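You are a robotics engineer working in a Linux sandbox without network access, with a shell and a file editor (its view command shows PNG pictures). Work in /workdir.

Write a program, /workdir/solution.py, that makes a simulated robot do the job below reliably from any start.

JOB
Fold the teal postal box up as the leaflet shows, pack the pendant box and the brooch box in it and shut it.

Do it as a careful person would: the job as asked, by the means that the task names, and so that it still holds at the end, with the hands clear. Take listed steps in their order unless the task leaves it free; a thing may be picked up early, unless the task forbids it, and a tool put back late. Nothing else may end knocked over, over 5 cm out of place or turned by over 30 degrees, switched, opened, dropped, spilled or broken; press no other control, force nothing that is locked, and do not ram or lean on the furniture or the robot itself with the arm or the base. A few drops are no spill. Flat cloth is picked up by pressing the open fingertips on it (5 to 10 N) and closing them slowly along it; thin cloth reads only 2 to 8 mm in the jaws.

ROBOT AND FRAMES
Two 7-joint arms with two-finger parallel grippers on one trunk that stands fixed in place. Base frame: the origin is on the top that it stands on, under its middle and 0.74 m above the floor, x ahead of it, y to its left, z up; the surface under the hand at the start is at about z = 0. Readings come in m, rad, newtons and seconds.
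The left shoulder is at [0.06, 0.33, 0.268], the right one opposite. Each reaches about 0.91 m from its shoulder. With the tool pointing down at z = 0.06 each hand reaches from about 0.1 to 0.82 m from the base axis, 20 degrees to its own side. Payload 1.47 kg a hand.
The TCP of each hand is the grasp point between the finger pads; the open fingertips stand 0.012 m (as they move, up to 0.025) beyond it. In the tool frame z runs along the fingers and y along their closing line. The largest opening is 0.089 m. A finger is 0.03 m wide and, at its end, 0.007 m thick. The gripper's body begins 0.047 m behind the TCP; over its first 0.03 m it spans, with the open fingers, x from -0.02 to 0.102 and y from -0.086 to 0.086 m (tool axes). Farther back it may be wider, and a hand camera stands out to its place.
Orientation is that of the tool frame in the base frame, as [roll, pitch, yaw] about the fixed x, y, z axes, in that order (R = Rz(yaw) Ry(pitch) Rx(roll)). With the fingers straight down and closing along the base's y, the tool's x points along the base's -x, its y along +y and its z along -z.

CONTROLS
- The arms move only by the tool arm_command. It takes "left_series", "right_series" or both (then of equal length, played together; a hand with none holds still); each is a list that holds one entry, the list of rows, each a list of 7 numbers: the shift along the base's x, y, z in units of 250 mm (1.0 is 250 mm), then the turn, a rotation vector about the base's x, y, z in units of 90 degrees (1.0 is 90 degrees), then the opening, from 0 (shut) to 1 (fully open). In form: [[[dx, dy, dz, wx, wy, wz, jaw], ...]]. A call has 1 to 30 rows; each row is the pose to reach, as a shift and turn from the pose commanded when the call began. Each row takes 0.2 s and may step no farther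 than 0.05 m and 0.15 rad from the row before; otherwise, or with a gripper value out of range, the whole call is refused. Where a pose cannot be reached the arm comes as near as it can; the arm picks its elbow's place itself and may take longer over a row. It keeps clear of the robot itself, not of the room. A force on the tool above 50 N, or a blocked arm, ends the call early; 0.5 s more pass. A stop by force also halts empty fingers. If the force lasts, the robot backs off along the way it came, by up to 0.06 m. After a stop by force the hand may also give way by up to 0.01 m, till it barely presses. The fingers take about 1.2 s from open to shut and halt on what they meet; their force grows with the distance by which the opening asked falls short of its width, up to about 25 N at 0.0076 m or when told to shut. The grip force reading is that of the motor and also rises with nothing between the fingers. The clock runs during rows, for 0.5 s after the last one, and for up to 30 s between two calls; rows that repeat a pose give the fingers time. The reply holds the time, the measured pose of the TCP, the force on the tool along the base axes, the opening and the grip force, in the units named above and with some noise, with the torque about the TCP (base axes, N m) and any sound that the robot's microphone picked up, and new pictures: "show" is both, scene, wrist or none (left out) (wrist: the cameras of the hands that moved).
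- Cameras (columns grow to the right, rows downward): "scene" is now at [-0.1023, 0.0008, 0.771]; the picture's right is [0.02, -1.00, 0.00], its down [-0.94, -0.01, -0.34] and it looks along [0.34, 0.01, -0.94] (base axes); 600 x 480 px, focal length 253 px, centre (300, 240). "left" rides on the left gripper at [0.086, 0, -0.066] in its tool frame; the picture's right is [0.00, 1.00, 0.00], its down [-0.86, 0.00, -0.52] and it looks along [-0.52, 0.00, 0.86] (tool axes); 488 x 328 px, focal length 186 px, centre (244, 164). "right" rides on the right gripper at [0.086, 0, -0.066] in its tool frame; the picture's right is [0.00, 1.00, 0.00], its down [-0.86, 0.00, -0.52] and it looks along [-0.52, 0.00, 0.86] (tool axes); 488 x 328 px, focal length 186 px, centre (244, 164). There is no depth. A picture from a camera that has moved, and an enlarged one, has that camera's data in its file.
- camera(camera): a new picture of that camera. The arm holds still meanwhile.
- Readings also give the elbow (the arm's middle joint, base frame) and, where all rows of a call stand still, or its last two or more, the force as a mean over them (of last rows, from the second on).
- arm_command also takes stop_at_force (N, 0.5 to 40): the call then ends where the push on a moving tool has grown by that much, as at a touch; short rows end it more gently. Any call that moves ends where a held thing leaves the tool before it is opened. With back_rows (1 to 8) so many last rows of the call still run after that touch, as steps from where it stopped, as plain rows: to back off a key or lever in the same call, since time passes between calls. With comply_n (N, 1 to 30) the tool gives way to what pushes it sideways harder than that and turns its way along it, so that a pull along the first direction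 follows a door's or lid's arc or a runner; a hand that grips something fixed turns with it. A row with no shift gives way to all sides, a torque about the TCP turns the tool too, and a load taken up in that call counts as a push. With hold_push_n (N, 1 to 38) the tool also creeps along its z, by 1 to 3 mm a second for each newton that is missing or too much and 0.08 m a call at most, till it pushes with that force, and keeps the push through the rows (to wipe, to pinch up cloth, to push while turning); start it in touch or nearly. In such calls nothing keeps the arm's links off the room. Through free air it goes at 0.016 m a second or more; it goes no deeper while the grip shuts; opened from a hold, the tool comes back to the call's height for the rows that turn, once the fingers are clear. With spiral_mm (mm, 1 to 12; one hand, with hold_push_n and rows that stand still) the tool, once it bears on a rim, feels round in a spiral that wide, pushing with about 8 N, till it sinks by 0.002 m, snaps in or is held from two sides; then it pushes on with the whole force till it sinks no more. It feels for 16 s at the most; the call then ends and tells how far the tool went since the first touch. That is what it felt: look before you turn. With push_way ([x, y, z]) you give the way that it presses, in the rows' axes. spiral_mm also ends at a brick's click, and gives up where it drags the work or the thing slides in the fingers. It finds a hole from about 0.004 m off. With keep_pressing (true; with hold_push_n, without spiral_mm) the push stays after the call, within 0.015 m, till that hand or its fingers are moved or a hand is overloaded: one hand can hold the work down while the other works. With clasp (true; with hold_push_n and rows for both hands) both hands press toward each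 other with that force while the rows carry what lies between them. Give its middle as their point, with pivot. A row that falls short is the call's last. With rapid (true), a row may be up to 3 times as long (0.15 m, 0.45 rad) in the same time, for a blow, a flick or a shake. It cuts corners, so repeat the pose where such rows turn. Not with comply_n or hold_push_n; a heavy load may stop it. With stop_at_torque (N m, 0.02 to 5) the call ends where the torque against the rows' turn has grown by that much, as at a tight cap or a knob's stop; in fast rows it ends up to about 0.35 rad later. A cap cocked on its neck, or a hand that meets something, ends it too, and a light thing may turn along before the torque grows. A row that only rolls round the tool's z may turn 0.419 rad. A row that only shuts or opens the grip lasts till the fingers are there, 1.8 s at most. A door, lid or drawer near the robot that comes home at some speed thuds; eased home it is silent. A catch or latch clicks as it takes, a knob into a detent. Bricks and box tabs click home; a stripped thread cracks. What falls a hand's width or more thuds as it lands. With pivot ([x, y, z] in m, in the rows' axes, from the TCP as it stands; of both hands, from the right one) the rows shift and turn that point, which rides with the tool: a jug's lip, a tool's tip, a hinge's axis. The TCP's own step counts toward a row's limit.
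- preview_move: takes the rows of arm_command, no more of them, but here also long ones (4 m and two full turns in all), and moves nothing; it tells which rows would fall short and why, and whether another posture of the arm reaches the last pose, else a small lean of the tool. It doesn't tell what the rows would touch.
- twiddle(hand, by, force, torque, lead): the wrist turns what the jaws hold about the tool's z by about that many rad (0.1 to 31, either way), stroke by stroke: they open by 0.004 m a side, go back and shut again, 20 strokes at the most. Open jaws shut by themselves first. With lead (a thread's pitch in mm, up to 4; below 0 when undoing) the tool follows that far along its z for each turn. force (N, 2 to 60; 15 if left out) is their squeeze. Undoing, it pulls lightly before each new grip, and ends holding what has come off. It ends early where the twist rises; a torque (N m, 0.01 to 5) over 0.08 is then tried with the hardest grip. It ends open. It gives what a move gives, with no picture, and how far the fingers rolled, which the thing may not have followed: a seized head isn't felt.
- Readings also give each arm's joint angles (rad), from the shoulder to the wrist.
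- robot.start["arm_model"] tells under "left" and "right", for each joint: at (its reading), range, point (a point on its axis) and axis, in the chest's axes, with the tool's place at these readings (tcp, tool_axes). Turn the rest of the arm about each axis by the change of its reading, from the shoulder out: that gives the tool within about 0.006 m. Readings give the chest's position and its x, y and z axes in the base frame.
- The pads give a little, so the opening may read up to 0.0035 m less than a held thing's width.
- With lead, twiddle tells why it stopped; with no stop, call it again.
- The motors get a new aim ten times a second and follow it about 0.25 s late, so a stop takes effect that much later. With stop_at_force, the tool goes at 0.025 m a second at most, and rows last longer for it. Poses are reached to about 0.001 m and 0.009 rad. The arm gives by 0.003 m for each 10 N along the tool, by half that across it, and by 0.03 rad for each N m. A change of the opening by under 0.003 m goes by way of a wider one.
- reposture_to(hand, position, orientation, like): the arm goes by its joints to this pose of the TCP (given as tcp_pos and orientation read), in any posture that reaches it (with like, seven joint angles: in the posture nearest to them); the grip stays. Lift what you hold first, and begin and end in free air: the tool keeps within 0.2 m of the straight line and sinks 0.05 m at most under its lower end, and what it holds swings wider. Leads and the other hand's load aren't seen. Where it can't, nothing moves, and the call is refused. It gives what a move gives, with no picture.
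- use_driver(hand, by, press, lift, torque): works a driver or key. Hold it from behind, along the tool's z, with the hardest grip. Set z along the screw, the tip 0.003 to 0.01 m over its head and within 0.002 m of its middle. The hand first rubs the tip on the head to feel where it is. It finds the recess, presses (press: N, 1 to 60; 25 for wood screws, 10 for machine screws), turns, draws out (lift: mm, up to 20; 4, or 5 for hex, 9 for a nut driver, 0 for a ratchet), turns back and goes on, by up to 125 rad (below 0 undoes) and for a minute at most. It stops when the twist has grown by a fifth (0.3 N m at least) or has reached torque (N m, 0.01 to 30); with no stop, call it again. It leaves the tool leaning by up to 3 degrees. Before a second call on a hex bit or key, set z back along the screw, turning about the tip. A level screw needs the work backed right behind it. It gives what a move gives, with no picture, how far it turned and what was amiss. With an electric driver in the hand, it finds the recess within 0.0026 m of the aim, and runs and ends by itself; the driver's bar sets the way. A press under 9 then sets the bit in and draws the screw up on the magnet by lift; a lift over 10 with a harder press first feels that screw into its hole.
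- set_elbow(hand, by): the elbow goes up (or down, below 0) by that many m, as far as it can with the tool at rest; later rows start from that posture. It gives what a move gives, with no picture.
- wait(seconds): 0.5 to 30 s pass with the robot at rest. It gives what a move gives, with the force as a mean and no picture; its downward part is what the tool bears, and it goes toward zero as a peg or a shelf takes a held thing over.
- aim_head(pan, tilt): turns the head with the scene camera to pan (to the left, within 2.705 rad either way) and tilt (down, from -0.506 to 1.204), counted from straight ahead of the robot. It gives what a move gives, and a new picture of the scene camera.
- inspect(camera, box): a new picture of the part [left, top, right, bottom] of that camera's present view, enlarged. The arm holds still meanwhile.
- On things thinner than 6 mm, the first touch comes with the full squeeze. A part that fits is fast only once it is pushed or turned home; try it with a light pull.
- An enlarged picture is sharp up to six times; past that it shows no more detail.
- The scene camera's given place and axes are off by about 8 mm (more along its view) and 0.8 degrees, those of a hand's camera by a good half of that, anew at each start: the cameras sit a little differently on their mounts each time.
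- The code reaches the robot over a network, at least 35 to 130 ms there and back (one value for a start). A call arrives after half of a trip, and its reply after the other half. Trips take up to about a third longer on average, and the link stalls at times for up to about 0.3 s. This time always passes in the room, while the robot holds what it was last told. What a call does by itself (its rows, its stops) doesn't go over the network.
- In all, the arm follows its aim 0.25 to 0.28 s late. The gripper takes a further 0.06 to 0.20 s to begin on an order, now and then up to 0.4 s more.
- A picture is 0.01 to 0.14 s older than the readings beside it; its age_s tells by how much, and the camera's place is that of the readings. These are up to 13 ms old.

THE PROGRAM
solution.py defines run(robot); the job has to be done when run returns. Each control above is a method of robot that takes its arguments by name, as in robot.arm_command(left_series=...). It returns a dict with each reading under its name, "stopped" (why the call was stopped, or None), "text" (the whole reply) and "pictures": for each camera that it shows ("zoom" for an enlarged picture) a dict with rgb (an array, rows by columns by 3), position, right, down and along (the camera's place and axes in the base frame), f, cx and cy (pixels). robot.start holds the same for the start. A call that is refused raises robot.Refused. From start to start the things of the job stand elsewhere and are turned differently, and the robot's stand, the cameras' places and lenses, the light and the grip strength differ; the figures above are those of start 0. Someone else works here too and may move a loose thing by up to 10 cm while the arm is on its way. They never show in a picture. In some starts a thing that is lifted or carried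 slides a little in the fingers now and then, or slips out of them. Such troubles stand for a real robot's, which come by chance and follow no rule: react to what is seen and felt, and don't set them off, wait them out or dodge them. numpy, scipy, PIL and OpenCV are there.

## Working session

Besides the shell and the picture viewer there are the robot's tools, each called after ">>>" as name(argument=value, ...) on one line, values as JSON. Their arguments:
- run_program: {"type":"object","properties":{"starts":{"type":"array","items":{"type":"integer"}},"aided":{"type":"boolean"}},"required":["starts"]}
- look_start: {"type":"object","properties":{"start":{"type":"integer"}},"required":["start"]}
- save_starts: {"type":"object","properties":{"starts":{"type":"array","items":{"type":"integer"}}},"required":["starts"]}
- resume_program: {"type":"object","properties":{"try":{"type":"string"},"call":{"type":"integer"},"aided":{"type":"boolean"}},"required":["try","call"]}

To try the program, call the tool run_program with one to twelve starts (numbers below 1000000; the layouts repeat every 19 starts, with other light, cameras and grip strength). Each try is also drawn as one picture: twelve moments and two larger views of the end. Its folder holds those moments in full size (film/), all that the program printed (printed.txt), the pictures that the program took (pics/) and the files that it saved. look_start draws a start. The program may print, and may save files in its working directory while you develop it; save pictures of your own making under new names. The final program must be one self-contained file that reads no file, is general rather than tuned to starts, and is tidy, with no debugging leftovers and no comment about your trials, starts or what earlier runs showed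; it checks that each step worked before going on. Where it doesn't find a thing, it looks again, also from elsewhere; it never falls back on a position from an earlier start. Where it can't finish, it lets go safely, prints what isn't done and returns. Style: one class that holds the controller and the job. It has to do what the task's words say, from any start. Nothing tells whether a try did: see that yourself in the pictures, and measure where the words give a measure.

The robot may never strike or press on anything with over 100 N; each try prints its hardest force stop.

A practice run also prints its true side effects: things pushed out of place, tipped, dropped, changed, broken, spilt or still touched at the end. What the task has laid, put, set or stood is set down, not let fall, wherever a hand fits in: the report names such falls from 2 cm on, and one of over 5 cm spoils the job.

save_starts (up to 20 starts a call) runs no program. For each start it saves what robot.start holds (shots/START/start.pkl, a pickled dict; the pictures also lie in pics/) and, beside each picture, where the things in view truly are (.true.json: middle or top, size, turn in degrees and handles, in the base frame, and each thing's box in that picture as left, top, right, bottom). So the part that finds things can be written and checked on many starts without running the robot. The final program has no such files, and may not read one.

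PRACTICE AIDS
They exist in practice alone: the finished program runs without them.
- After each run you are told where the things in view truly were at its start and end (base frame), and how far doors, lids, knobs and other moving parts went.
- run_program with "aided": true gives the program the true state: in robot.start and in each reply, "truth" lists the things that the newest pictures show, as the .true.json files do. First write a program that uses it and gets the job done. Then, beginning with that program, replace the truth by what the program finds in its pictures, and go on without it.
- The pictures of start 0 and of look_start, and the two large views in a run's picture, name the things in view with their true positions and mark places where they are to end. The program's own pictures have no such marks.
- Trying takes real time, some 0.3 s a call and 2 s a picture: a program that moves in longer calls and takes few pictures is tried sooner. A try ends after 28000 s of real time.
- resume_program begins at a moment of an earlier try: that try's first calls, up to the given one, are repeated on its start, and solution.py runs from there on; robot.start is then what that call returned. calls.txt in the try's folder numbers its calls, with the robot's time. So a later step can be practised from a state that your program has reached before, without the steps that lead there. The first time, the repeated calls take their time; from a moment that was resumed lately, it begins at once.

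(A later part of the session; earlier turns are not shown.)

```bash
cd /workdir && cat src/h_tasks.py
```

```text
    # Holding and touching

    def hover(self, shape=None):
        """A height at which the fingers clear the box."""
        return max(100, *(self.surface(BOX, folds={**(shape or {}), 'reared': reared})[:, 2].max()
                          + 30 for reared in (0, 1)))

    @staticmethod
    def holds_at(spots, aways):
        """Kinds of hold, leaning away or upright, each at all of some spots, the best first."""
        kinds = [(away + behind, away, lean, 44) for away in aways
                 for behind, lean in ((0, 24), (0, 12), (180, 18))]
        kinds += [(camera, 0, 0, 24) for camera in (0, 90, 180, 270)]
        return [[touching((*spot, CARD), UP, tool(*kind), opening) for spot in spots]
                for *kind, opening in kinds]

    def with_holds(self, works, shapes, holds):
        """Options that pair each path with holds that keep clear of it and of the box."""
        points = np.concatenate([self.surface(BOX, folds=shapes[i]) for i in (1, -1)])
        standing = as_balls(points[points[:, 2] > 14])
        height = max(self.hover(shapes[i]) for i in (0, -1))
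        holds = [[[raised(hold, height), hold] for hold in kind
                  if gap(self.hand_balls(hold), standing) > -3
                  and (self.hand_balls(hold)[4:] @ [0, 0, 1, -1]).min() > 8] for kind in holds]
        options = []
        for path, act in works:
            busy = np.array([self.hand_balls(point) for point in spaced(path, 40, 15)])
            for kind in holds:
                options += [Option(hold, path, act) for hold in kind
                            if gap(self.hand_balls(hold[1]), busy).min() > 3
                            and gap(self.hand_balls(hold[0]), busy[[0, -1]]).min() > SHYNESS + 3][:1]
        return options

    def hold(self, hand, path, against=None, force=28, steady=False):
        """Press the box down with one hand, braced against a push that is to come.

        A steady hold is kept by the robot's force control, so that it outlasts a stop.
        """
        self.go(hand, path[:1])
        self.go(hand, [lifted(path[-1], 8)], 5, stop_at_force=12)
        depth = 1
        for _ in range(8):
            self.go(hand, [lifted(path[-1], -depth)], 4, rest=2)
            lack = force - self.force(hand)[2]
            if -6 < lack < 3:
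                break
            # The arm's stiffness varies tenfold with its posture, so the steps begin small.
            stiffness = max((force - lack) / max(depth, 1), 1)
            depth += np.clip(lack / stiffness, -2, np.clip(0.6 * depth, 1.2, 5))
        pinned = self.measured(hand).tip
        if lack > 0.3 * force or abs(pinned[2] - path[-1].tip[2]) > 7:
            raise Setback(f'the {hand} hand does not hold the box down')
        if against is not None:
            brace = np.clip((self.force(hand) + 6 * against) * [1, 1, 0] / 1.3, -10, 10)
            self.go(hand, [path[-1]._replace(tip=path[-1].tip + brace - 1.2 * depth * UP)], 2, rest=2)
            self.note(BOX, self.pose + (self.measured(hand).tip - pinned) * [1, 1, 0])
        if steady:
            self.move(hand, [self.aim[hand]], rest=3, hold_push_n=force, keep_pressing=True,
                      push_way=[0, 0, -1])
        if self.box_has_moved():
            raise Setback(f'the box is not in its place under the {hand} hand')

    def bite(self, hand, edge, out, camera, force):
        """Press the sides of the fingers against an edge on the table, so as to lift it.

        Gives how far out the edge really is, and how far in and up the hand must aim from there.
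        """
        def at(outside, height):
            return [touching(edge + outside * out + height * UP, out, tool(camera), 25)]

        self.go(hand, at(8, 60) + at(8, 8))
        for height in (-0.5, -1.5):
            self.go(hand, at(8, height), 4, rest=2)
            if self.force(hand)[2] > 2:
                break
        idle, start = self.force(hand) @ out, self.tip(hand)
        if self.measured(hand).tip[2] > 1.8:
            raise Setback('the fingers came down on the card')
        for outside in (-3, -6, -9):
            self.go(hand, at(outside, -0.5), 3, rest=2)
            if self.force(hand) @ out - idle > 3:
                break
        else:
            raise Setback('no edge was felt')
        shift, depth, height = 8 + (self.tip(hand) - start) @ out, force / 2.2, -1.5
        for _ in range(5):
            self.go(hand, at(shift - depth, height), 2, rest=3)
            lack, support = force + idle - self.force(hand) @ out, self.force(hand)[2]
            above = (self.tip(hand) - start)[2]
            if abs(lack) < 2 and above < 0.6 and support < 5:
                break
            depth += np.clip(lack / 2, -3, 3)
            height += -above - 0.5 if above > 0.4 else np.clip((support - 2) / 4, 0, 3)
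        return shift, depth, height + 0.5

    def pinch(self, hand, width):
        self.set_jaws(hand, 0, rest=3)
        found = self.measured(hand).opening
        if not width - 5 < found < width + 3:
            raise Setback(f'the fingers closed to {found:.0f} mm, not to {width:.0f} mm')

    # Folding a panel up from the table

    @staticmethod
    def arc(hinge, outward, length, camera, angle, depth=0, lift=0):
        """Where the fingers push a panel: on its edge till it stands, then on its face."""
        out = np.r_[ray(outward), 0]
        axes = tool(camera, outward, np.interp(angle, (60, 130), (0, 10)))
        if angle <= 90:
            short = length < 60
            far = (length * cos(angle) + 1.5 * sin(angle)
                   - depth * np.interp(angle, (20, 60) if short else (30, 70), (1, 0)))
            under = np.interp(angle, (0, 15, 40, 90), (0, 0.7, 5, 7) if short else (0, 0.7, 2, 5))
            lift *= np.interp(angle, (10, 25) if short and lift > 0 else (40, 70), (1, 0))
            return touching(hinge + far * out + (length * sin(angle) - under + lift) * UP, out, axes, 25)
        normal = out * sin(angle) - UP * cos(angle)
        far = length - np.interp(angle, (90, 110), (7, 12))
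        return touching(hinge + (out * cos(angle) + UP * sin(angle)) * far + 1.5 * (normal + UP),
                        normal, axes, 25)

    def crease_task(self, crease, options, shapes, least):
        """The task to make a crease keep an angle; the more tries it took, the less will do."""
        name = f'fold the {crease}'
        return Task(name, options, shapes,
                    shapes[0][crease] >= least - np.clip(3 * self.tries[name] - 3, 0, 9))

    def fold_task(self, crease, outward, length, end, least, holds, shape, force=14, dwell=1,
                  offsets=(0,)):
        """Fold a crease so far that it keeps at least some angle when it has sprung back."""
        reared = float(PANELS[crease].hinge[1] > 60)
        shapes = [shape] + [{**shape, 'reared': reared, crease: angle}
                            for angle in (*range(0, min(end, 110), 12), 0.6 * (end - 15) + dwell / 4)]
        options, out = [], np.r_[ray(outward), 0]
        for offset in offsets:
            aside = offset * ray(outward + 90)
            hinge = np.r_[PANELS[crease].hinge + aside, 0]
            works = []
            for camera in (outward, outward + 180):
                arc = partial(self.arc, hinge, outward, length, camera)
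                path = [arc(0, -8), *map(arc, (30, 60, min(end, 90), end)), arc(0.5 * end - 20, -12)]
                works.append(([raised(path[0], self.hover(shape)), *path,
                               raised(path[-1], self.hover(shapes[-1]))],
                              partial(self.fold, crease, hinge, outward, length, camera, end,
                                      force, dwell)))
            along = np.r_[aside[0], max(aside[1], SLOTS), 0]
            options += self.with_holds(works, shapes, [
                [hold._replace(tip=hold.tip + along) for hold in kind] for kind in holds])
        return self.crease_task(crease, options, shapes, least)

    def fold(self, crease, hinge, outward, length, camera, end, force, dwell, hand, hold):
        out, start = np.r_[ray(outward), 0], self.folds[crease]
        self.hold(OTHER[hand], hold, out)
        shift = depth = lift = 0
        low = length * sin(start) < 18
        if low:
            shift, depth, lift = self.bite(hand, hinge + length * cos(start) * out, out, camera,
                                           force if start < 8 else force / 2)
        arc = partial(self.arc, hinge + shift * out, outward, length, camera)
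        if not low:
            entry = lifted(arc(start, -12), -8)
            self.go(hand, [raised(entry, self.hover()), entry, lifted(arc(start), -8)], 20)
        angles = [angle for angle in (*range(5, 50, 5), *range(50, end, 10), end)
                  if angle > min(start + 3, end - 1)]
        self.go(hand, [arc(angle, depth, lift) for angle in angles if angle <= 90],
                5 if length < 60 else 10, rest=1)
        if end > 90:
            self.go(hand, [arc(angle) for angle in angles if angle > 90], 10, rest=1)
        self.call('wait', seconds=dwell)
        loose = 0.5 * end - 20
        back = [arc(angle, 0, -5) for angle in np.arange(end - 12, loose, -12)] + [arc(loose, -12)]
        self.go(hand, [point._replace(opening=30) for point in back], 15)

    def side_task(self, name, shape):
        s = SIDE[name]
        holds = self.holds_at([(-u * s, 0) for u in (20, 35, 50, 62)], [90 + 90 * s])
        return self.fold_task(f'{name} side', 90 - 90 * s, 44.5, 142, 80, holds, shape, dwell=30,
                              offsets=(0, 30, -30))

    def wing_task(self, name, shape):
        s = SIDE[name]
        holds = self.holds_at([(-u * s, 181) for u in (20, 35, 50, 60)], [90 + 90 * s])
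        return self.fold_task(f'{name} wing', 90 - 90 * s, 36.5, 172, 84, holds, shape)

    def flap_task(self, shape):
        """The flap is left springy, for its rubbing on the inner wall keeps the lid shut."""
        holds = self.holds_at([(0, v) for v in (165, 150, 135, 124)], [270])
        return self.fold_task('flap', 90, 37, 100, 38, holds, shape)

    def back_wall_task(self, shape):
        """The back crease is the stiffest, so the body is reared up against the pinned wall."""
        holds = [[touching((0, 95, CARD), UP, tool(90, 90, 38), 20)]]
        return self.fold_task('back wall', 270, 129.5, 84, 25, holds, shape, force=9, dwell=8)

    # The ears

    def ear_path(self, s, t, camera, angle, outside=0):
        """Where the shut fingers push an ear, low down, so as not to bend the side out."""
        axes = tool(camera)
        along = np.array([-s * sin(angle), t * cos(angle), 0])
        normal = np.array([s * cos(angle), t * sin(angle), 0])
        x, y = np.abs(normal @ axes[:, :2])
        thick = max(15 * x + 10.5 * y, 8 * x + 16.5 * y)
        return way([89 * s, 61 * t, 12] + 38 * along + (1.5 + outside + thick) * normal, axes, 8)

    def ear_task(self, name, which, least, shape):
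        s, t, crease = SIDE[name], 1 if which == 'back' else -1, f'{name} {which} ear'
        end = 168 if which == 'back' else 160
        shapes = [shape] + [{**shape, crease: angle} for angle in range(0, 110, 12)]
        shapes.append({**shape, crease: 0.52 * end, f'{name} side': min(shape[f'{name} side'], 77)})
        start, works = max(shape[crease] - 25, 0), []
        for camera in 90 - 90 * s + np.array([0, 90, -90, 180]):
            at = partial(self.ear_path, s, t, camera)
            entry = at(start, 22 if start < 20 else 3)
            path = [raised(entry, 100), entry, at(90), at(end), at(55), raised(at(55), 100)]
            works.append((path, partial(self.ear, at, entry, start, end)))
        far = max(-30 * t, SLOTS)
        spots = [(-35 * s, 0), (-55 * s, 0), (-55 * s, far), (0, far), (-50 * s, 150)]
        options = self.with_holds(works, shapes, self.holds_at(spots, [90 + 90 * s, 180 + 90 * t]))
        return self.crease_task(crease, options, shapes, least)

    def ear(self, at, entry, start, end, hand, hold):
        self.hold(OTHER[hand], hold, force=18)
        self.go(hand, [raised(entry, 100), entry], 30)
        self.go(hand, [at(angle) for angle in (*np.arange(start, end, 15), end)], 12, rest=3)
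        self.go(hand, [at(angle) for angle in (*range(end - 20, 60, -20), 55)], 25)

    def straighten_task(self, name, shape):
        """Folding its ears bends a side outward, which lifts their tips into the front's way."""
        options = []
        for v, camera in itertools.product((0, 25, -25), (90, 270)):
            grip = way((88 * SIDE[name], v, 22), tool(camera), 50)
            options.append(Option(None, [raised(grip, 100), grip, raised(grip, 100)],
                                  partial(self.straighten, grip)))
        return self.crease_task(f'{name} side', options, [shape, {**shape, f'{name} side': 83}], 80)

    def straighten(self, grip, hand, _):
        self.go(hand, [raised(grip, 100)])
        self.go(hand, [grip], 5, stop_at_force=12)
        self.pinch(hand, CARD)
        self.call('wait', seconds=10)
        self.set_jaws(hand, grip.opening)

    # The front wall

    @staticmethod
    def front_edge(wall, top):
        """The lower corner of the inner wall's free edge, with its two creases bent."""
        far, high = (45.2 * ray(wall) + 6.5 * ray(wall + top / 2) + 43 * ray(wall + top)
                     + 1.5 * ray(wall + top - 90))
        return np.array([0, -64 - far, 1.5 + high])

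    def curl_task(self, shape):
        """Lift the front off the table and curl it, far enough for the fingers to take it."""
        shapes = [shape] + [{**shape, 'front wall': wall, 'wall top': top}
                            for wall in (0, 13, 26, 55, 40) for top in (0, 20, 65, 43)]
        out, works = np.array([0, -1, 0]), []
        for camera in (270, 90):
            over = [touching((0, v, z), out, tool(camera, 270, 20), 25) for v, z in
                    ((-85, 66), (-50, 68), (-36, 62), (-50, 72), (-90, 72), (-150, 70))]
            start = touching((0, -166, 0), out, tool(camera), 25)
            arc = partial(self.arc, np.array([0, -64, 0]), 270, 48, camera)
            path = [raised(start, 100), start, over[0], over[2], over[-1], arc(0, -54), arc(68),
                    raised(arc(10, -35), 100)]
            works.append((path, partial(self.curl, camera, over, arc)))
        options = self.with_holds(works, shapes, self.holds_at([(0, 38), (0, 48)], [90]))
        done = shape['front wall'] > 22 and shape['front wall'] + shape['wall top'] > 55
        return Task('curl the front wall', options, shapes, done)

    def curl(self, camera, over, arc, hand, hold):
        out = np.array([0, -1, 0])
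        self.hold(OTHER[hand], hold, out)
        if self.folds['wall top'] < 30:
            edge = self.front_edge(self.folds['front wall'], self.folds['wall top'])
            if edge[2] < 18:
                path = []
                shift, depth, lift = self.bite(hand, edge * [1, 1, 0], out, camera,
                                               11 if edge[2] < 6 else 6)
            else:
                shift, depth, lift = 0, 0, -8
                path = [touching(edge + far * out + lift * UP, out, tool(camera), 25)
                        for far in (12, -5)]
                self.go(hand, [raised(path[0], 100), path[0]])
            for angle in (3, 6, 9, 12, 16, 20, 25, 30):
                point = self.front_edge(angle, 2 * angle)
                if point[1] > edge[1] + 6 or edge[2] < 6:
                    point += ((shift - depth * np.interp(angle, (10, 25), (1, 0.6))) * out
                              + (lift - max(angle - 10, 0) / 2) * UP)
                    path.append(touching(point, out, tool(camera, 270, max(angle - 12, 0) * 0.8), 25))
            self.go(hand, path, 3)
            self.go(hand, over[:3], 6)
            self.go(hand, over[3:], 15)
        # The wall's top creases more readily than its foot, so the foot is folded once more.
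        self.go(hand, [raised(arc(0, -54), 70), arc(0, -54, 4)], 20)
        self.go(hand, [arc(0, -15, 4)], 5, stop_at_force=12)
        self.go(hand, [arc(angle, 3) for angle in range(5, 70, 7)], 5, rest=3)
        self.go(hand, [point._replace(opening=30) for point in (arc(45), arc(20, -35))], 15)

    def lock_task(self, shape):
        """Stand the front wall up, roll the inner wall over the ears and seat its tabs."""
        curl = self.curl_task(shape)
        if not curl.done:
            return curl
        shapes = [shape] + [{**shape, 'front wall': wall, 'wall top': top, 'inner wall': inner}
                            for wall in (30, 50, 70) for top, inner in ((45, 0), (45, 25), (50, 50))]
        shapes.append({**shape, **LOCKED})
        works = []
        for camera in (0, 180):
            path = [way((0, -64 - far, z), tool(camera, 270, lean), opening,
                        (0, cos(camera) * opening / 2)) for far, z, lean, opening in (
                (122, 100, 40, 42), (120, 14, 40, 42), (100, 14, 40, 42), (85, 23, 40, 42),
                (60, 36, 40, 42), (12, 36, 40, 42), (3.5, 36, 40, 42), (3.5, 30, 38, 42),
                (3.5, 24, 35, 42), (2.5, 26, 26, 42), (2, 26, 18, 38), (2, 25, 9, 34),
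                (2, 24, 0, 30), (2, 18, 0, 30), (2, 12, 0, 26), (2, 6, 0, 26))]
            works.append(([*path[:2], path[6], path[-1], raised(path[-1], 100)],
                          partial(self.lock, path)))
        options = self.with_holds(works, shapes, self.holds_at([(0, 38), (0, 48)], [90]))
        return Task('lock the front wall', options, shapes, self.is_locked(shape))

    def lock(self, path, hand, hold):
        def upright(v, z, opening):
            return way((0, v, z), path[-1].axes, opening)

        self.hold(OTHER[hand], hold, steady=True)
        self.go(hand, path[:2], 30)
        self.go(hand, path[2:-3], 10, 5, rest=1)
        if self.tip(hand)[2] > path[-4].tip[2] + 8:
            raise Setback('the inner wall does not roll over the ears')
        self.go(hand, path[-3:], 5, stop_at_force=25)
        self.rise(OTHER[hand], 60)
        self.go(hand, [upright(-57, 6, 18), upright(-60, 7, 0)], 2, rest=3)
        self.pinch(hand, 9.5)
        self.go(hand, [upright(-60.5, 7, 30)], rest=1)
        self.go(hand, [upright(-60.5, 56, 30), upright(-53, 56, 4)], rest=2)
        self.go(hand, [upright(-53, 43, 4)], 3, rest=2)

    # Setting the body down, and shutting the lid

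    def lower_task(self, shape):
        """Rock the reared body back onto its floor, by one of its sides."""
        top, options = shape['back wall'], []
        for ahead, s, camera in itertools.product((0.5, 0, 1), (1, -1), (90, 270)):
            path = [way(turn((-angle, 0, 0)) @ (87 * s, -74, 22) + (0, 64, 1.5),
                        tool(camera, 90, angle - ahead * top), 36) for angle in np.linspace(top, 0, 6)]
            entry, leave = (point._replace(tip=point.tip - 50 * point.axes[:, 2])
                            for point in (path[0], path[-1]))
            path = [raised(entry, self.hover(shape)), entry, *path, leave, lifted(leave, 60)]
            options.append(Option(None, path, partial(self.lower, path)))
        shapes = [{**shape, 'reared': reared} for reared in (shape['reared'], 0.5, 0)]
        return Task('set the body down', options, shapes, not shape['reared'])

    def lower(self, path, hand, _):
        self.go(hand, path[:1])
        self.go(hand, path[1:3], 5, stop_at_force=12)
        self.pinch(hand, CARD)
        self.go(hand, [point._replace(opening=0) for point in path[3:-2]], 6, 3, holding=True)
        self.set_jaws(hand, 36)
        self.go(hand, path[-2:], 20)

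    @staticmethod
    def lid_path(u, camera, wall, lid):
        """The stretches of the way that shuts the lid, with the open fingers astride it.

        The rear finger pushes the lid over; the front one bends the flap and guides it in.
        """
        def on_lid(wall, slope, far):
            return (64, 1.5) + 45.3 * ray(wall) + far * ray(slope) + 1.5 * ray(slope - 90)

        def finger(point, lean, opening=88, which=1):
            return way((u, *point), tool(camera, 90, lean), opening,
                       (0, -which * cos(camera) * opening / 2))

        def pushing(slope, wall=None):
            slopes = (60, 70, 80, 90, 100, 110, 120, 130, 140, 148)
            usual, far, lean = (np.interp(slope, slopes, values) for values in (
                (60, 68, 76, 82, 86, 88, 90, 90, 90, 90), (101, 98, 92, 84, 76, 70, 68, 68, 68, 68),
                (28, 28, 28, 28, 27, 26, 24, 21, 17, 14)))
            wall = min(usual, slope) if wall is None else wall
            if slope <= 62:
                return finger(on_lid(wall, slope, 119.2) - 18 * ray(62), 28)
            return finger(on_lid(wall, slope, far), lean)

        def bending(wall, slope, flap):
            rear = on_lid(wall, slope, 68)
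            front = (on_lid(wall, slope, 117.7) - 1.5 * ray(slope - 90) + 29 * ray(slope + flap)
                     + 1.5 * ray(slope + flap - 90))
            run, climb = rear - front
            return finger(rear, -np.degrees(np.arctan2(climb, run)), np.hypot(run, climb))

        start = pushing(wall + lid, wall)
        start = start._replace(tip=start.tip + 10 * np.r_[0, ray(-28)])
        entry = start._replace(tip=start.tip - 65 * start.axes[:, 2])
        over = [pushing(slope) for slope in (*range(20, 150, 10), 148) if slope > wall + lid + 3]
        bend = [bending(*angles) for angles in
                ((89, 148, 47), (89, 148, 60), (89, 148, 72), (88, 149, 85), (87, 152, 97))]
        guide = [finger((v, z), lean, 56, -1) for v, z, lean in (
            (-47, 63, -11), (-47, 54, -15), (-48, 52, -10), (-50, 52, -5), (-56, 52, -2),
            (-64, 56, 8), (-90, 58, 12))]
        return [lifted(entry, 30), entry, start], over, bend, guide

    def shut_task(self, shape):
        options = []
        for s in (1, -1):
            hold = way((-25 * s, -70, 44), tool(270, 270, 32), 50)
            for camera in (90 - 90 * s,):
                stretches = self.lid_path(48 * s, camera, shape['back wall'], shape['lid'])
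                path = [*stretches[0], *stretches[1][::3], *stretches[3][1::5],
                        stretches[3][-1]._replace(tip=np.array([110 * s, -50, 110]))]
                options.append(Option([raised(hold, 130), hold], path,
                                      partial(self.shut, stretches, path[-1])))
        shapes = [shape] + [{**shape, 'back wall': wall, 'lid': lid}
                            for wall in (35, 50, 65, 80) for lid in (0, 20, 40, 60)]
        shapes += [{**shape, 'back wall': 88, 'lid': lid, 'flap': flap}
                   for lid, flap in ((60, 50), (75, 75), (85, 60), (92, 88))]
        return Task('shut the lid', options, shapes, shape['back wall'] + shape['lid'] > 174)

    def shut(self, stretches, away, hand, hold):
        entry, over, bend, guide = stretches
        self.hold(OTHER[hand], hold, force=22, steady=True)
        self.go(hand, entry, 20, rest=2)
        try:
            self.go(hand, over, 5, stop_at_force=20)
            self.tuck(hand, over[-1], bend, guide)
        except Setback:
            self.go(hand, [*over[::-1], *entry[::-1]], 10)
            raise
        self.call('wait', seconds=15)
        self.go(hand, [lifted(guide[-1], 15)], 4)
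        self.go(hand, [away])

    def tuck(self, hand, start, bend, guide):
        """Bend the flap and guide it in; from farther back, if its edge catches."""
        for inward, limit in ((0, 8), (4, 11), (4, 18)):
            path = [point._replace(tip=point.tip + (0, inward, 0)) for point in (*bend, *guide[:3])]
            reached = [start]
            try:
                for stretch, force in ((path[:len(bend)], 18), (path[len(bend):] + guide[3:], limit)):
                    self.go(hand, stretch, 2.5, 2, rest=2, stop_at_force=force)
                    reached += stretch
                return
            except Setback:
                self.go(hand, reached[::-1], 4, 3, rest=2)
        raise Setback('the flap does not go in')
```

```bash
cd /workdir && cat src/i_job.py src/z_dev.py
```

```text
    # Looking

    def views(self, cameras=('scene', *HANDS)):
        return [self.see(camera) for camera in cameras]

    def head_view(self, pan):
        return self.see('scene', self.call('aim_head', pan=pan, tilt=1.2)['pictures']['scene'])

    def look(self, thing=BOX, shapes=(), **cameras):
        """Bring a thing's pose up to date, if need be by searching from elsewhere.

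        Gives how far it is from where it was thought to be; no end far if the arms had to move.
        """
        thought = self.poses[thing]
        if self.find(thing, self.views(**cameras), shapes):
            return np.inf if thought is None else pose_distance(thought, self.poses[thing])
        for skip in range(0, 10, 2):
            self.rest(skip)
            views = [self.head_view(pan) for pan in ((0.6, -0.6, 0.0) if skip else (0.0,))]
            if self.find(thing, views + self.views(HANDS), shapes):
                return np.inf
        raise Setback(f'the {thing} is not to be seen')

    def box_has_moved(self):
        """Look at the box with the arms as they are; whether it is seen to be elsewhere."""
        thought = self.pose
        return self.find(BOX, self.views()) and pose_distance(thought, self.pose) > 8

    def survey(self):
        """Find the table, the walls, the leaflet and the things; gives the views taken."""
        pictures = [self.robot.start['pictures']['scene'],
                    self.call('aim_head', pan=0.0, tilt=1.2)['pictures']['scene']]
        for _ in range(2):
            views = [self.see('scene', picture) for picture in pictures]
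            self.find_table(views)
        self.find(BOX, views)
        self.find_leaflet(views)
        if self.leaflet is None:
            views += [self.head_view(pan) for pan in (2.2, 1.0, -2.2, -1.0, 0.0)]
            self.find_leaflet(views)
        for item in ITEMS:
            self.find(item, views)
        self.rest()
        if self.pose is None:
            self.look()
        return views

    def calibrate(self, overview):
        """Learn how the cameras sit on their mounts, from views of the blank from all sides."""
        for _ in range(3):
            views = [self.see('scene')]
            for hand, (side, height) in itertools.product(HANDS, ((0, 80), (120, 240), (240, 140))):
                paths = [[way((u, v, height), tool(side + aside), OPEN)]
                         for u, v in ((0, 50), (0, 130), (0, -30), (80, 50), (-80, 50))
                         for aside in (0, 35, -35)]
                task = Task('view', [Option(None, path, None) for path in paths], [self.folds], False)
                plan = self.rate(task, self.pose[None], 30, [hand])[1][0]
                if plan and self.approach(plan.postures, plan.balls):
                    views.append(self.see(hand))
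            self.rest()
            views = [self.masked(view, BOX) for view in (*views, self.see('scene'))]
            fit = self.refine(BOX, views, self.pose, cameras=list(self.mounts),
                              reaches=(24, 12, 8, 5, 3, 2))
            self.dev('calibrated', fit)
            if fit.quality > 0.7:
                self.note(BOX, fit.pose)
                self.find_table([*overview, views[-1]])
                self.find_leaflet([*overview, views[-1]])
                return
            self.mounts = {camera: np.zeros(6) for camera in self.mounts}
            self.look()
        raise Setback('the cameras do not agree on where the blank is')

    # Moving the small boxes

    @staticmethod
    def item_grips(item, lean, lengthwise, off_middle):
        """Ways to take a small box, with the width that each one grips."""
        width = ITEMS[item][lengthwise]
        return [(way((*(off_middle - lean / 5) * ray(camera + behind), 4 + 15 * sin(lean)),
                     tool(camera, camera + behind, lean), min(width + 24, OPEN)), width)
                for camera in np.array([90, 270]) - 90 * lengthwise
                for behind in ((0, 180) if lean else (0,))]

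    @staticmethod
    def errand(grip, poses, heights, base):
        """The way from above a small box, through its poses, to above where it is set down."""
        return [lifted(placed(grip, pose), height) for pose, height in zip(
            (poses[0], poses[0], *poses, poses[-1], poses[-1]), (95, 0, *heights, base, 95))]

    def carry_heights(self, item, poses):
        """How high a small box must be held to clear the other things, and no higher."""
        things = np.concatenate([self.surface(thing, pose)[::2] for thing, pose in self.poses.items()
                                 if thing != item and pose is not None])
        heights = np.full(poses.shape[:-1], 165)
        for level in (100, 50, 46, 20, 5):
            higher = cKDTree(np.r_[things[things[:, 2] > level, :2], [(1e4, 0)]])
            heights[higher.query(poses[..., :2])[0] > 85] = level + 5
        return heights

    def errands(self, item, kinds, spots, bearings, costs, base):
        """Plans, the best first, to take a small box to one of some spots."""
        start, ignore = self.poses[item], [item, *self.contents()]
        shares = np.linspace(0, 1, 20)[:, None, None]
        for kind, style in itertools.product(kinds, STYLES):
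            found = []
            for hand, (grip, width) in itertools.product(HANDS, self.item_grips(item, *kind)):
                pick = [placed(point, start[None]) for point in (lifted(grip, 95), grip)]
                if self.track(hand, pick, style, ignore)[2].min() < 5:
                    continue
                changes = wrap(bearings - np.degrees(np.arctan2(*pick[0].axes[0, 1::-1, 0])))
                changes = [change for change in (*changes, *changes - 360 * np.sign(changes))
                           if abs(change) < (100 if len(bearings) > 2 else 290)]
                cases = np.array(list(itertools.product(range(len(spots)), changes,
                                                        (0, 90, -90, 180, -180))))
                which = cases[:, 0].astype(int)
                shift = np.c_[spots[which] - start[:2], cases[:, 1]]
                aside = shift[:, [1, 0, 2]] * [1, -1, 0] * cases[:, 2:]
                poses = start + shares * shift + np.sin(np.pi * shares) * aside / (
                    np.linalg.norm(shift[:, :2], axis=1, keepdims=True) + 1)
                heights = self.carry_heights(item, poses)
                first, balls, room = self.track(hand, self.errand(grip, poses, heights, base),
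                                                style, ignore)
                swept = np.array([self.box_room(self.rim(item), some, [item]) for some in poses])
                room = np.minimum(room.min(1), swept.min(0) + np.maximum(8 - swept[0], 0))
                score = (costs[which] + np.linalg.norm(np.diff(poses, axis=0), axis=2).sum(0)
                         + 3 * heights.mean(0) - 25 * np.minimum(room, 20) + 1e6 * (room < 5))
                i = score.argmin()
                if room[i] >= 5:
                    found.append(Errand(score[i], hand, first[i], balls[i], grip, width, poses[:, i]))
            yield from sorted(found, key=lambda errand: errand.score)[:2]

    def transfer(self, item, kinds, spots, bearings, costs, base=0):
        """Take a small box to one of some spots, low over the table; whether a hand can."""
        for _ in range(5):
            for errand in self.errands(item, kinds, spots, bearings, costs, base):
                if self.approach({errand.hand: errand.posture}, errand.balls):
                    break
            else:
                return False
            hand, poses = errand.hand, errand.poses
            self.set_jaws(hand, errand.grip.opening)
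            if self.look(item, cameras=[hand]) < 15:
                break
        else:
            raise Setback(f'the {item} does not stay in its place')
        poses = poses + np.linspace(pose_change(poses[0], self.poses[item]), 0, len(poses))
        grip = placed(errand.grip, poses[0])
        try:
            self.move(hand, [lifted(grip, 95)])
            self.move(hand, [grip], 5, rest=1, stop_at_force=15)
            self.pinch(hand, errand.width)
            if not self.convey(item, errand, poses, base):
                self.convey(item, errand, poses[::-1], 0)
                raise Setback(f'the place for the {item} has changed')
        finally:
            self.set_jaws(hand, min(self.measured(hand).opening + 8, OPEN))
            self.rise(hand, 100)
            self.set_jaws(hand, OPEN)
            self.look(item, cameras=[hand])
        return True

    def convey(self, item, errand, poses, base):
        """Carry a gripped small box through poses and set it down; whether its place is free."""
        hand, heights = errand.hand, self.carry_heights(item, poses)
        path = self.errand(errand.grip._replace(opening=0), poses, heights, base)
        self.move(hand, path[2:-2], 25, 6, holding=True)
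        self.note(item, poses[-1])
        self.pinch(hand, errand.width)
        if base and self.box_has_moved():
            return False
        try:
            self.move(hand, [lifted(path[-2], 10)], 5, holding=True, stop_at_force=10)
        except Setback:
            self.aim[hand] = self.aim[hand]._replace(opening=0)
            self.move(hand, path[-3:-2], 10)
            self.find(BOX, self.views())
            return False
        self.move(hand, path[-2:-1], 3, rest=2, holding=True)
        return True

    def free_spots(self, item):
        """Spots with room for a small box, and which of them each hand reaches with ease."""
        poses = np.array(list(itertools.product(range(100, 760, 50), range(-700, 750, 50), [0.0])))
        ring = np.array([(*65 * ray(angle), 5) for angle in range(0, 360, 45)])
        box = cKDTree(self.surface(BOX, self.pose)[:, :2])
        poses = poses[(self.box_room(ring, poses, [item]) > 10) & (box.query(poses[:, :2])[0] > 90)]
        reached = []
        for hand in HANDS:
            rooms = [self.track(hand, [placed(way((0, 0, z), tool(camera), 76), poses)
                                       for z in (100, 4)], STYLES[0], [item])[2].min(1)
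                     for camera in (0, 90, 180, 270)]
            far = np.linalg.norm(poses[:, :2] - self.arms[hand]['points'][0, :2], axis=1)
            reached.append((np.sort(rooms, 0)[-2] > 20) & (far < 680))
        return poses[:, :2], np.array(reached)

    def deliver(self, item, kinds, goals, *details):
        """Transfer a small box; where no hand can, by way of a spot that is easier to reach."""
        if self.transfer(item, kinds, goals, *details):
            return
        spots, reached = self.free_spots(item)
        hands = reached.sum(0) * (np.linalg.norm(spots - self.poses[item][:2], axis=1) > 40)
        spots = spots[hands >= hands.max(initial=1)]
        costs = 2 * cKDTree(goals).query(spots)[0]
        best = np.argsort(costs)[:25]
        if not (len(best) and self.transfer(item, GRIPS, spots[best], BEARINGS, costs[best])
                and self.transfer(item, kinds, goals, *details)):
            raise Setback(f'no hand can take the {item} where it is to go')

    def clear_away(self, item):
        """Set a small box aside, out of the space that the folding needs."""
        def remoteness(spots):
            return np.linalg.norm(spots[..., None, :2] - [self.pose[:2], (260, 0)], axis=-1).min(-1)

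        self.look(item, cameras=['scene'])
        spots, reached = self.free_spots(item)
        enough = min(380, remoteness(spots[reached.any(0)]).max() - 60)
        if remoteness(self.poses[item]) < enough:
            costs = 5 * np.maximum(480 - remoteness(spots), 0)
            order = np.argsort(costs + np.linalg.norm(spots - self.poses[item][:2], axis=1))
            best = np.concatenate([order[(mine & (remoteness(spots) > enough + 10))[order]][:15]
                                   for mine in reached])
            self.deliver(item, GRIPS, spots[best], BEARINGS, costs[best])

    def clear_table(self):
        """Set the small boxes aside, with a few tries; the job may also do without."""
        for item in ITEMS:
            for _ in range(4 * (item not in self.contents())):
                try:
                    self.clear_away(item)
                    break
                except Setback as setback:
                    print(f'  setback: {setback}')

    def pack_task(self, item, u, shape):
        paths = [[way((u, 0, z), tool(camera), 60) for z in (self.hover(shape), 7)]
                 for camera in (0, 180)]
        options = [Option(None, path, partial(self.pack, item, u)) for path in paths]
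        return Task(f'pack the {item}', options, [shape], item in self.contents())

    def pack(self, item, u, *_):
        upright = GRIPS[:1 if item == 'pendant box' else 2]
        self.deliver(item, upright, place(np.array([(u, 0, 0)]), self.pose)[:, :2],
                     self.pose[2] + np.array([0, 180]), np.zeros(1), CARD)

    # Moving the postal box

    def shift(self, stages):
        """Slide the box to a place where the hands can do the next tasks."""
        self.bad_places.append(self.pose)
        view = self.see('scene')
        for item in set(ITEMS) - set(self.contents()):
            self.check_on(item, view)
        poses, grips, graph = self.carry_map()
        count, flat = len(poses), grips[0][1].tip[2] <= CARD
        here = pose_distance(poses, self.pose).argmin()
        target = self.best_place(stages, poses, dijkstra(graph, False, here)[:count])
        if target is None:
            self.forget_setbacks()
            self.clear_table()
            raise Setback('there is no place where the next step can be done')
        print('   shift from', self.pose.round(), 'to', poses[target].round())
        costs, onward = dijkstra(graph, False, target, return_predecessors=True)
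        idle = 0
        while pose_distance(self.pose, poses[target]) > (12 if flat else 7) and idle < 3:
            before = self.pose
            detours = np.tile(pose_distance(poses, self.pose), len(grips))
            scores = np.where(detours < 45, 3 * detours + costs[count:], np.inf)
            for node in count + np.argsort(scores)[:min(np.isfinite(scores).sum(), 60)]:
                (hand, grip), leg = grips[node // count - 1], []
                while node >= count:
                    leg.append(poses[node % count])
                    node = onward[node]
                if self.carry(hand, grip, np.array(leg[len(leg) > 1:]), flat):
                    break
            else:
                raise Setback('the box cannot be carried on from here')
            if flat and self.next_task(stages[0], 7):
                return
            idle += 0.2 + (pose_distance(before, self.pose) < 10)

    def carry(self, hand, grip, leg, flat):
        """Slide the box through poses, as far as one grip allows; whether it allows any."""
        distance = pose_distance(self.pose, leg)
        if distance[-1] < 5:
            return False
        if flat:
            # Pressed card slips under the fingers, so it is drawn in short pulls that overshoot.
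            leg = leg[:max(np.cumprod(distance < 130).sum(), 1)]
            more = pose_change(self.pose, leg[-1]) * min(0.7, 25 / (distance[len(leg) - 1] + 1))
            leg = np.r_[leg, leg[-1:] + more]
        ends = [placed(point, self.pose[None]) for point in (raised(grip, self.hover()), grip)]
        first, balls, room = self.track(hand, ends + [placed(grip, pose[None]) for pose in leg],
                                        STYLES[0], self.contents())
        _, above, exits = self.track(hand, [placed(raised(grip, self.hover()), leg)], STYLES[0],
                                     self.contents())
        if room[0, :3].min() < 4:
            return False
        leg = leg[:max(np.cumprod((room[0, 2:] > 4) & (exits[:, 0] > 4)).sum(), 1)]
        if not self.approach({hand: first[0]}, np.r_[balls[0, :len(leg) + 2], above[len(leg) - 1]]):
            return False
        if self.look() > 12:
            return True
        try:
            self.go(hand, [raised(grip, self.hover()), lifted(grip, 8 if flat else 45)])
            if flat:
                self.go(hand, [lifted(grip, -1)], 5)
                self.move(hand, [self.aim[hand]], rest=3, hold_push_n=12)
                self.move(hand, [placed(grip, pose) for pose in leg], 12, 4, hold_push_n=12)
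            else:
                self.go(hand, [lifted(grip, 1)], 5, stop_at_force=12)
                self.pinch(hand, CARD)
                shut = lifted(grip, 1)._replace(opening=0)
                self.move(hand, [placed(shut, pose) for pose in leg], 16, 5, rest=1, holding=True)
                self.set_jaws(hand, grip.opening)
            self.note(BOX, self.pose + pose_change(self.pose, leg[-1]) * (0.6 if flat else 1))
        finally:
            self.rise(hand, self.hover())
            self.look()
        return True

    # The job

    def stages(self):
        """The leaflet's steps and the packing, in order; within a stage the order is free."""
        return [
            [partial(self.side_task, name) for name in SIDE],
            [partial(self.ear_task, name, which, 79) for name in SIDE for which in ('front', 'back')],
            [partial(self.straighten_task, name) for name in SIDE],
            [self.curl_task],
            [self.lock_task],
            [partial(self.ear_task, name, 'back', 84) for name in SIDE],
            [self.back_wall_task],
            [partial(self.wing_task, name) for name in SIDE] + [self.flap_task],
            [self.lower_task],
            [partial(self.pack_task, 'pendant box', -30), partial(self.pack_task, 'brooch box', 44)],
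            [self.shut_task]]

    def perform(self, task, plan):
        print(f'{task.name} with the {plan.hand} hand')
        if not self.approach(plan.postures, plan.balls):
            self.barred[plan.hand].append(plan.postures[plan.hand])
            raise Setback('the arms find no way past each other')
        if self.look() > 12:
            return
        self.tries[task.name] += 1
        try:
            plan.option.act(plan.hand, plan.option.hold)
        finally:
            self.rise(plan.hand, plan.option.path[-1].tip[2])
            if plan.option.hold:
                self.rise(OTHER[plan.hand], plan.option.hold[0].tip[2])
            self.look(BOX, task.shapes)

    def forget_setbacks(self):
        self.barred, self.bad_places = {hand: [] for hand in HANDS}, []

    def open_tasks(self, stage):
        return [task for task in (build(dict(self.folds)) for build in stage) if not task.done]

    def next_task(self, stage, least=5):
        """An open task that can be done where the box stands, with its plan."""
        for task in sorted(self.open_tasks(stage), key=lambda task: self.tries[task.name] // 2):
            (room,), (plan,) = self.rate(task, self.pose[None], 20)
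            if room > least:
                return task, plan
        return None

    def work_through(self, stages):
        """Do the first stage's tasks, each till it is seen to be done.

        One that keeps failing is tried in another posture, and then with the box elsewhere.
        """
        self.forget_setbacks()
        self.tries, here = Counter(), Counter()
        for _ in range(10 + 3 * len(stages[0])):
            if not self.open_tasks(stages[0]):
                return
            try:
                task, plan = self.next_task(stages[0]) or (None, None)
                if task is None or here[task.name] >= 4:
                    here.clear()
                    self.shift(stages)
                    continue
                here[task.name] += 1
                if here[task.name] > 1:
                    self.barred[plan.hand].append(plan.postures[plan.hand])
                self.perform(task, plan)
            except Setback as setback:
                print(f'  setback: {setback}')
        if tasks := self.open_tasks(stages[0]):
            raise Setback('could not ' + ' and '.join(task.name for task in tasks))

    def run(self):
        stages = self.stages()
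        try:
            self.calibrate(self.survey())
            self.clear_table()
            while stages:
                self.work_through(stages)
                stages.pop(0)
            print('The postal box is folded, packed and shut.')
        except Setback as setback:
            print(f'Not done: {setback}.')
        self.rest()


def run(robot):
    BoxFolder(robot).run()


SHORT = {'left side': 'ls', 'right side': 'rs', 'left front ear': 'lfe', 'right front ear': 'rfe', 'left back ear': 'lbe',
         'right back ear': 'rbe', 'front wall': 'fw', 'wall top': 'wt', 'inner wall': 'iw', 'back wall': 'bw', 'lid': 'lid',
         'left wing': 'lw', 'right wing': 'rw', 'flap': 'fl'}
import builtins, os
LOG = open('log.txt', 'w')
def log(*a, show=False):
    builtins.print(*a, file=LOG, flush=True)
    if show: builtins.print(*a)
SEEN = Counter()
def print(*a):
    SEEN[str(a[0])[:50]] += 1
    log(*a, show=' with the ' not in str(a[0]) and 'shift' not in str(a[0]) and SEEN[str(a[0])[:50]] < 3)
_call = BoxFolder.call
def call(self, control, **arguments):
    reply = _call(self, control, **arguments)
    self.count = getattr(self, 'count', 0) + 1
    if not hasattr(self, 'truth'): self.truth = {}
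    if control not in ('camera', 'aim_head'): self.truth = {}
    for t in reply.get('truth') or []:
        if control in ('camera', 'aim_head'):
            self.truth[t['name'].replace('teal postal box', '').strip().replace('lid ', '') or BOX] = t
    if reply.get('stopped'):
        log('   STOP', self.count, reply['stopped'][:70], self.reading['left_force'], self.reading['right_force'], show='held thing' not in reply['stopped'])
    for line in reply['text'].split('\n'):
        if 'heard' in line or 'out of reach' in line: log('   !', self.count, line[:120], show='click' not in line)
    if control == 'arm_command' and self.pose is not None:
        h = 'left' if 'left_series' in arguments else 'right'
        builtins.print(self.count, h[0], self.tip(h), f'w{self.measured(h).opening:.0f}', self.force('left'), self.force('right'), ' '.join(f'{x:.2f}' for x in self.joints(h)[0]), file=TRACE, flush=True)
    if control in ('arm_command', 'reposture_to') and self.leaflet is not None:
        for h in HANDS:
            b = self.balls_now(h); c = self.room(b[None, 4:], list(ITEMS))[0]
            if c < 0: log('   tight', self.count, h, round(c), np.argmin([self.room(x[None], list(ITEMS)) for x in b[4:]]) + 4, self.measured(h).tip)
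    for t in reply.get('truth') or []:
        if t['name'] == 'postal box leaflet' and self.leaflet is not None:
            now = np.r_[np.array(t['centre'][:2]) * 1000, t['yaw']]
            if np.abs(now - getattr(self, 'leaf', 0)).max() > 1.5:
                self.leaf = now; e = self.leaflet + np.r_[ray(self.leaflet[2] + 90) * 96.5, 0] - now
                log('   LEAFLET', self.count, now, 'est err', e[:2] @ spin(now[2])[:2, :2], round(wrap(e[2], 180), 1))
    if control == 'wait' and arguments['seconds'] >= 1 and 'truth' in self.robot.start and PEEK:
        T = {t['name'].replace('teal postal box', '').strip().replace('lid ', ''): t for c in ('scene', *HANDS) for t in self.robot.camera(camera=c).get('truth') or []}
        self.count += 3
        log('      peek', ' '.join(f"{SHORT[k]}={t['now']:.0f}" for k, t in T.items() if k in SHORT and abs(t['now'] - self.folds[k]) > 8))
    return reply
PEEK = True
TRACE = open('trace.txt', 'w')
def dev(self, thing, fit):
    T = getattr(self, 'truth', {}); q, pose, folds = fit
    out = f'   [{getattr(self, "count", 0)}] {thing[:7]} q{q:.2f}'
    if pose is None: return log(out)
    out += ' %.0f,%.0f,%.0f' % tuple(pose)
    if thing in ITEMS:
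        t = T.get(thing)
        if t: out += ' err %.1f %.1f %.1f' % tuple(np.r_[pose[:2] - np.array(t['centre'][:2]) * 1000, wrap(pose[2] - t['yaw'], 90)])
        return log(out)
    if BOX in T:
        yaw = T[BOX]['yaw']; flat = not T[BOX].get('tilt')
        cs = [np.array(T[k]['pivot'][:2]) * 1000 - spin(yaw)[:2, :2] @ m for k, m in
              (('back wall', (0, 64)), ('front wall', (0, -64)), ('left side', (-86.5, 0)), ('right side', (86.5, 0))) if k in T and (flat or k == 'back wall')]
        if flat: cs.append(np.array(T[BOX]['centre'][:2]) * 1000)
        else: out += f' tilt{T[BOX]["tilt"]:.0f}'
        if cs: out += ' err ' + ' '.join(f'{x:.1f}' for x in np.r_[(pose[:2] - np.mean(cs, 0)) @ spin(yaw)[:2, :2], wrap(pose[2] - yaw)])
    last = self.__dict__.setdefault('last', {})
    for k, a in folds.items():
        t = T.get(k, {}).get('now', np.nan)
        if k in SHORT and (abs(a - last.get(k, 0)) > 6 or abs(a - t) > 7):
            out += f' {SHORT[k]}={a:.0f}' + (f'({t:.0f})' if abs(a - t) > 1.5 else '' if t == t else '?'); last[k] = a
    log(out + (' reared' if folds['reared'] else ''))
import pickle, copy
_find = BoxFolder.find
STATES = open('states.pkl', 'wb')
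def find(self, thing, views, shapes=()):
    keep = {k: getattr(self, k, None) for k in ('aim', 'mounts', 'greys', 'table', 'edge_heights', 'leaflet', 'poses', 'folds', 'count', 'truth')}
    keep['aim'] = {h: tuple(w) for h, w in self.aim.items()}
    keep['reading'] = {k: v for k, v in self.reading.items() if k not in ('pictures', 'truth', 'text')}
    pickle.dump((keep, thing, [v.camera for v in views], list(shapes)), STATES); STATES.flush()
    return _find(self, thing, views, shapes)
BoxFolder.find = find
BoxFolder.call, BoxFolder.dev = call, dev
np.set_printoptions(precision=1, suppress=True, linewidth=200)
```

```bash
cd /workdir && ls runs/082_start40 && grep -n -E "LEAFLET|tight|STOP|setback|!" runs/082_start40/log.txt | head -40; echo ----; for r in runs/082_*; do echo $r $(tail -1 $r/calls.txt | cut -c1-60); grep -c "with the" $r/log.txt; grep -E "LEAFLET|tight" $r/log.txt | head -5; done
```

```text
calls.txt
film
film.png
log.txt
pics
printed.txt
solution.py
states.pkl
trace.txt
4:   tight 2 right -14 18 [ 409.1 -216.6  260. ]
5:   LEAFLET 2 [547. -33. -76.] est err [-58.1 -86.3] -63.3
6:   tight 3 right -14 18 [ 409.1 -216.6  260. ]
10:   LEAFLET 50 [559. -32. -79.] est err [-34.3 -79.3] -46.8
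18:   STOP 87 stopped in row 5 (right hand): the held thing left the tool; the comma [-0.1, -0.4, -0.5] [0.0, -0.7, 3.1]
76:   STOP 438 stopped in row 24 (right hand): the held thing left the tool; the comm [-5.2, -3.1, 28.4] [1.0, 1.5, 1.0]
77:   ! 447 heard: click, click
85:   LEAFLET 497 [ 549. -144.  -74.] est err [-146.   -35.5] -51.8
----
runs/082_start20 718 1195.0 s reposture_to
19
   LEAFLET 48 [-192.   30.   95.] est err [-5.8 10.2] -3.9
runs/082_start22 731 1273.0 s reposture_to
19
   LEAFLET 2 [ 498.  -56. -149.] est err [-4.3 -1.8] 0.1
runs/082_start29 721 1308.9 s reposture_to
17
   LEAFLET 390 [-248.   31.   93.] est err [-3.8 -0.7] 0.3
runs/082_start30 809 1416.1 s reposture_to
21
   LEAFLET 124 [-262.   38.   98.] est err [-4.9  6.4] -4.4
runs/082_start31 730 1235.1 s reposture_to
20
   LEAFLET 494 [-203.  -48.   89.] est err [-1.5  0.5] 0.1
runs/082_start32 695 1264.8 s reposture_to
18
   tight 2 right -9 9 [ 407.2 -219.5  252.6]
   tight 3 right -9 9 [ 407.2 -219.5  252.6]
   LEAFLET 58 [-177.  -66.   93.] est err [ 1.3 -1.3] 0.1
runs/082_start35 673 1191.5 s reposture_to
18
   LEAFLET 2 [ 549.   12. -100.] est err [3.5 1.7] 1.7
runs/082_start36 821 1416.5 s reposture_to
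20
   LEAFLET 58 [-204.   70.   92.] est err [-2.1 -0.1] -0.1
runs/082_start37 653 1090.6 s reposture_to
18
   tight 2 right -30 9 [ 434.9 -245.7  225.9]
   tight 3 right -30 9 [ 434.9 -245.8  225.9]
   tight 4 right -13 9 [ 381.8 -284.1  302.9]
   LEAFLET 463 [-189.  -41.   98.] est err [11.9 21.5] -0.7
runs/082_start40 799 1365.0 s reposture_to
20
   tight 2 right -14 18 [ 409.1 -216.6  260. ]
   LEAFLET 2 [547. -33. -76.] est err [-58.1 -86.3] -63.3
   tight 3 right -14 18 [ 409.1 -216.6  260. ]
   LEAFLET 50 [559. -32. -79.] est err [-34.3 -79.3] -46.8
   LEAFLET 497 [ 549. -144.  -74.] est err [-146.   -35.5] -51.8
runs/082_start43 719 1286.0 s reposture_to
18
   LEAFLET 2 [537. 116. -83.] est err [2.9 7.3] 0.6
runs/082_start44 735 1281.5 s reposture_to
18
   LEAFLET 2 [ 499.   26. -144.] est err [8.  6.5] 0.0
```

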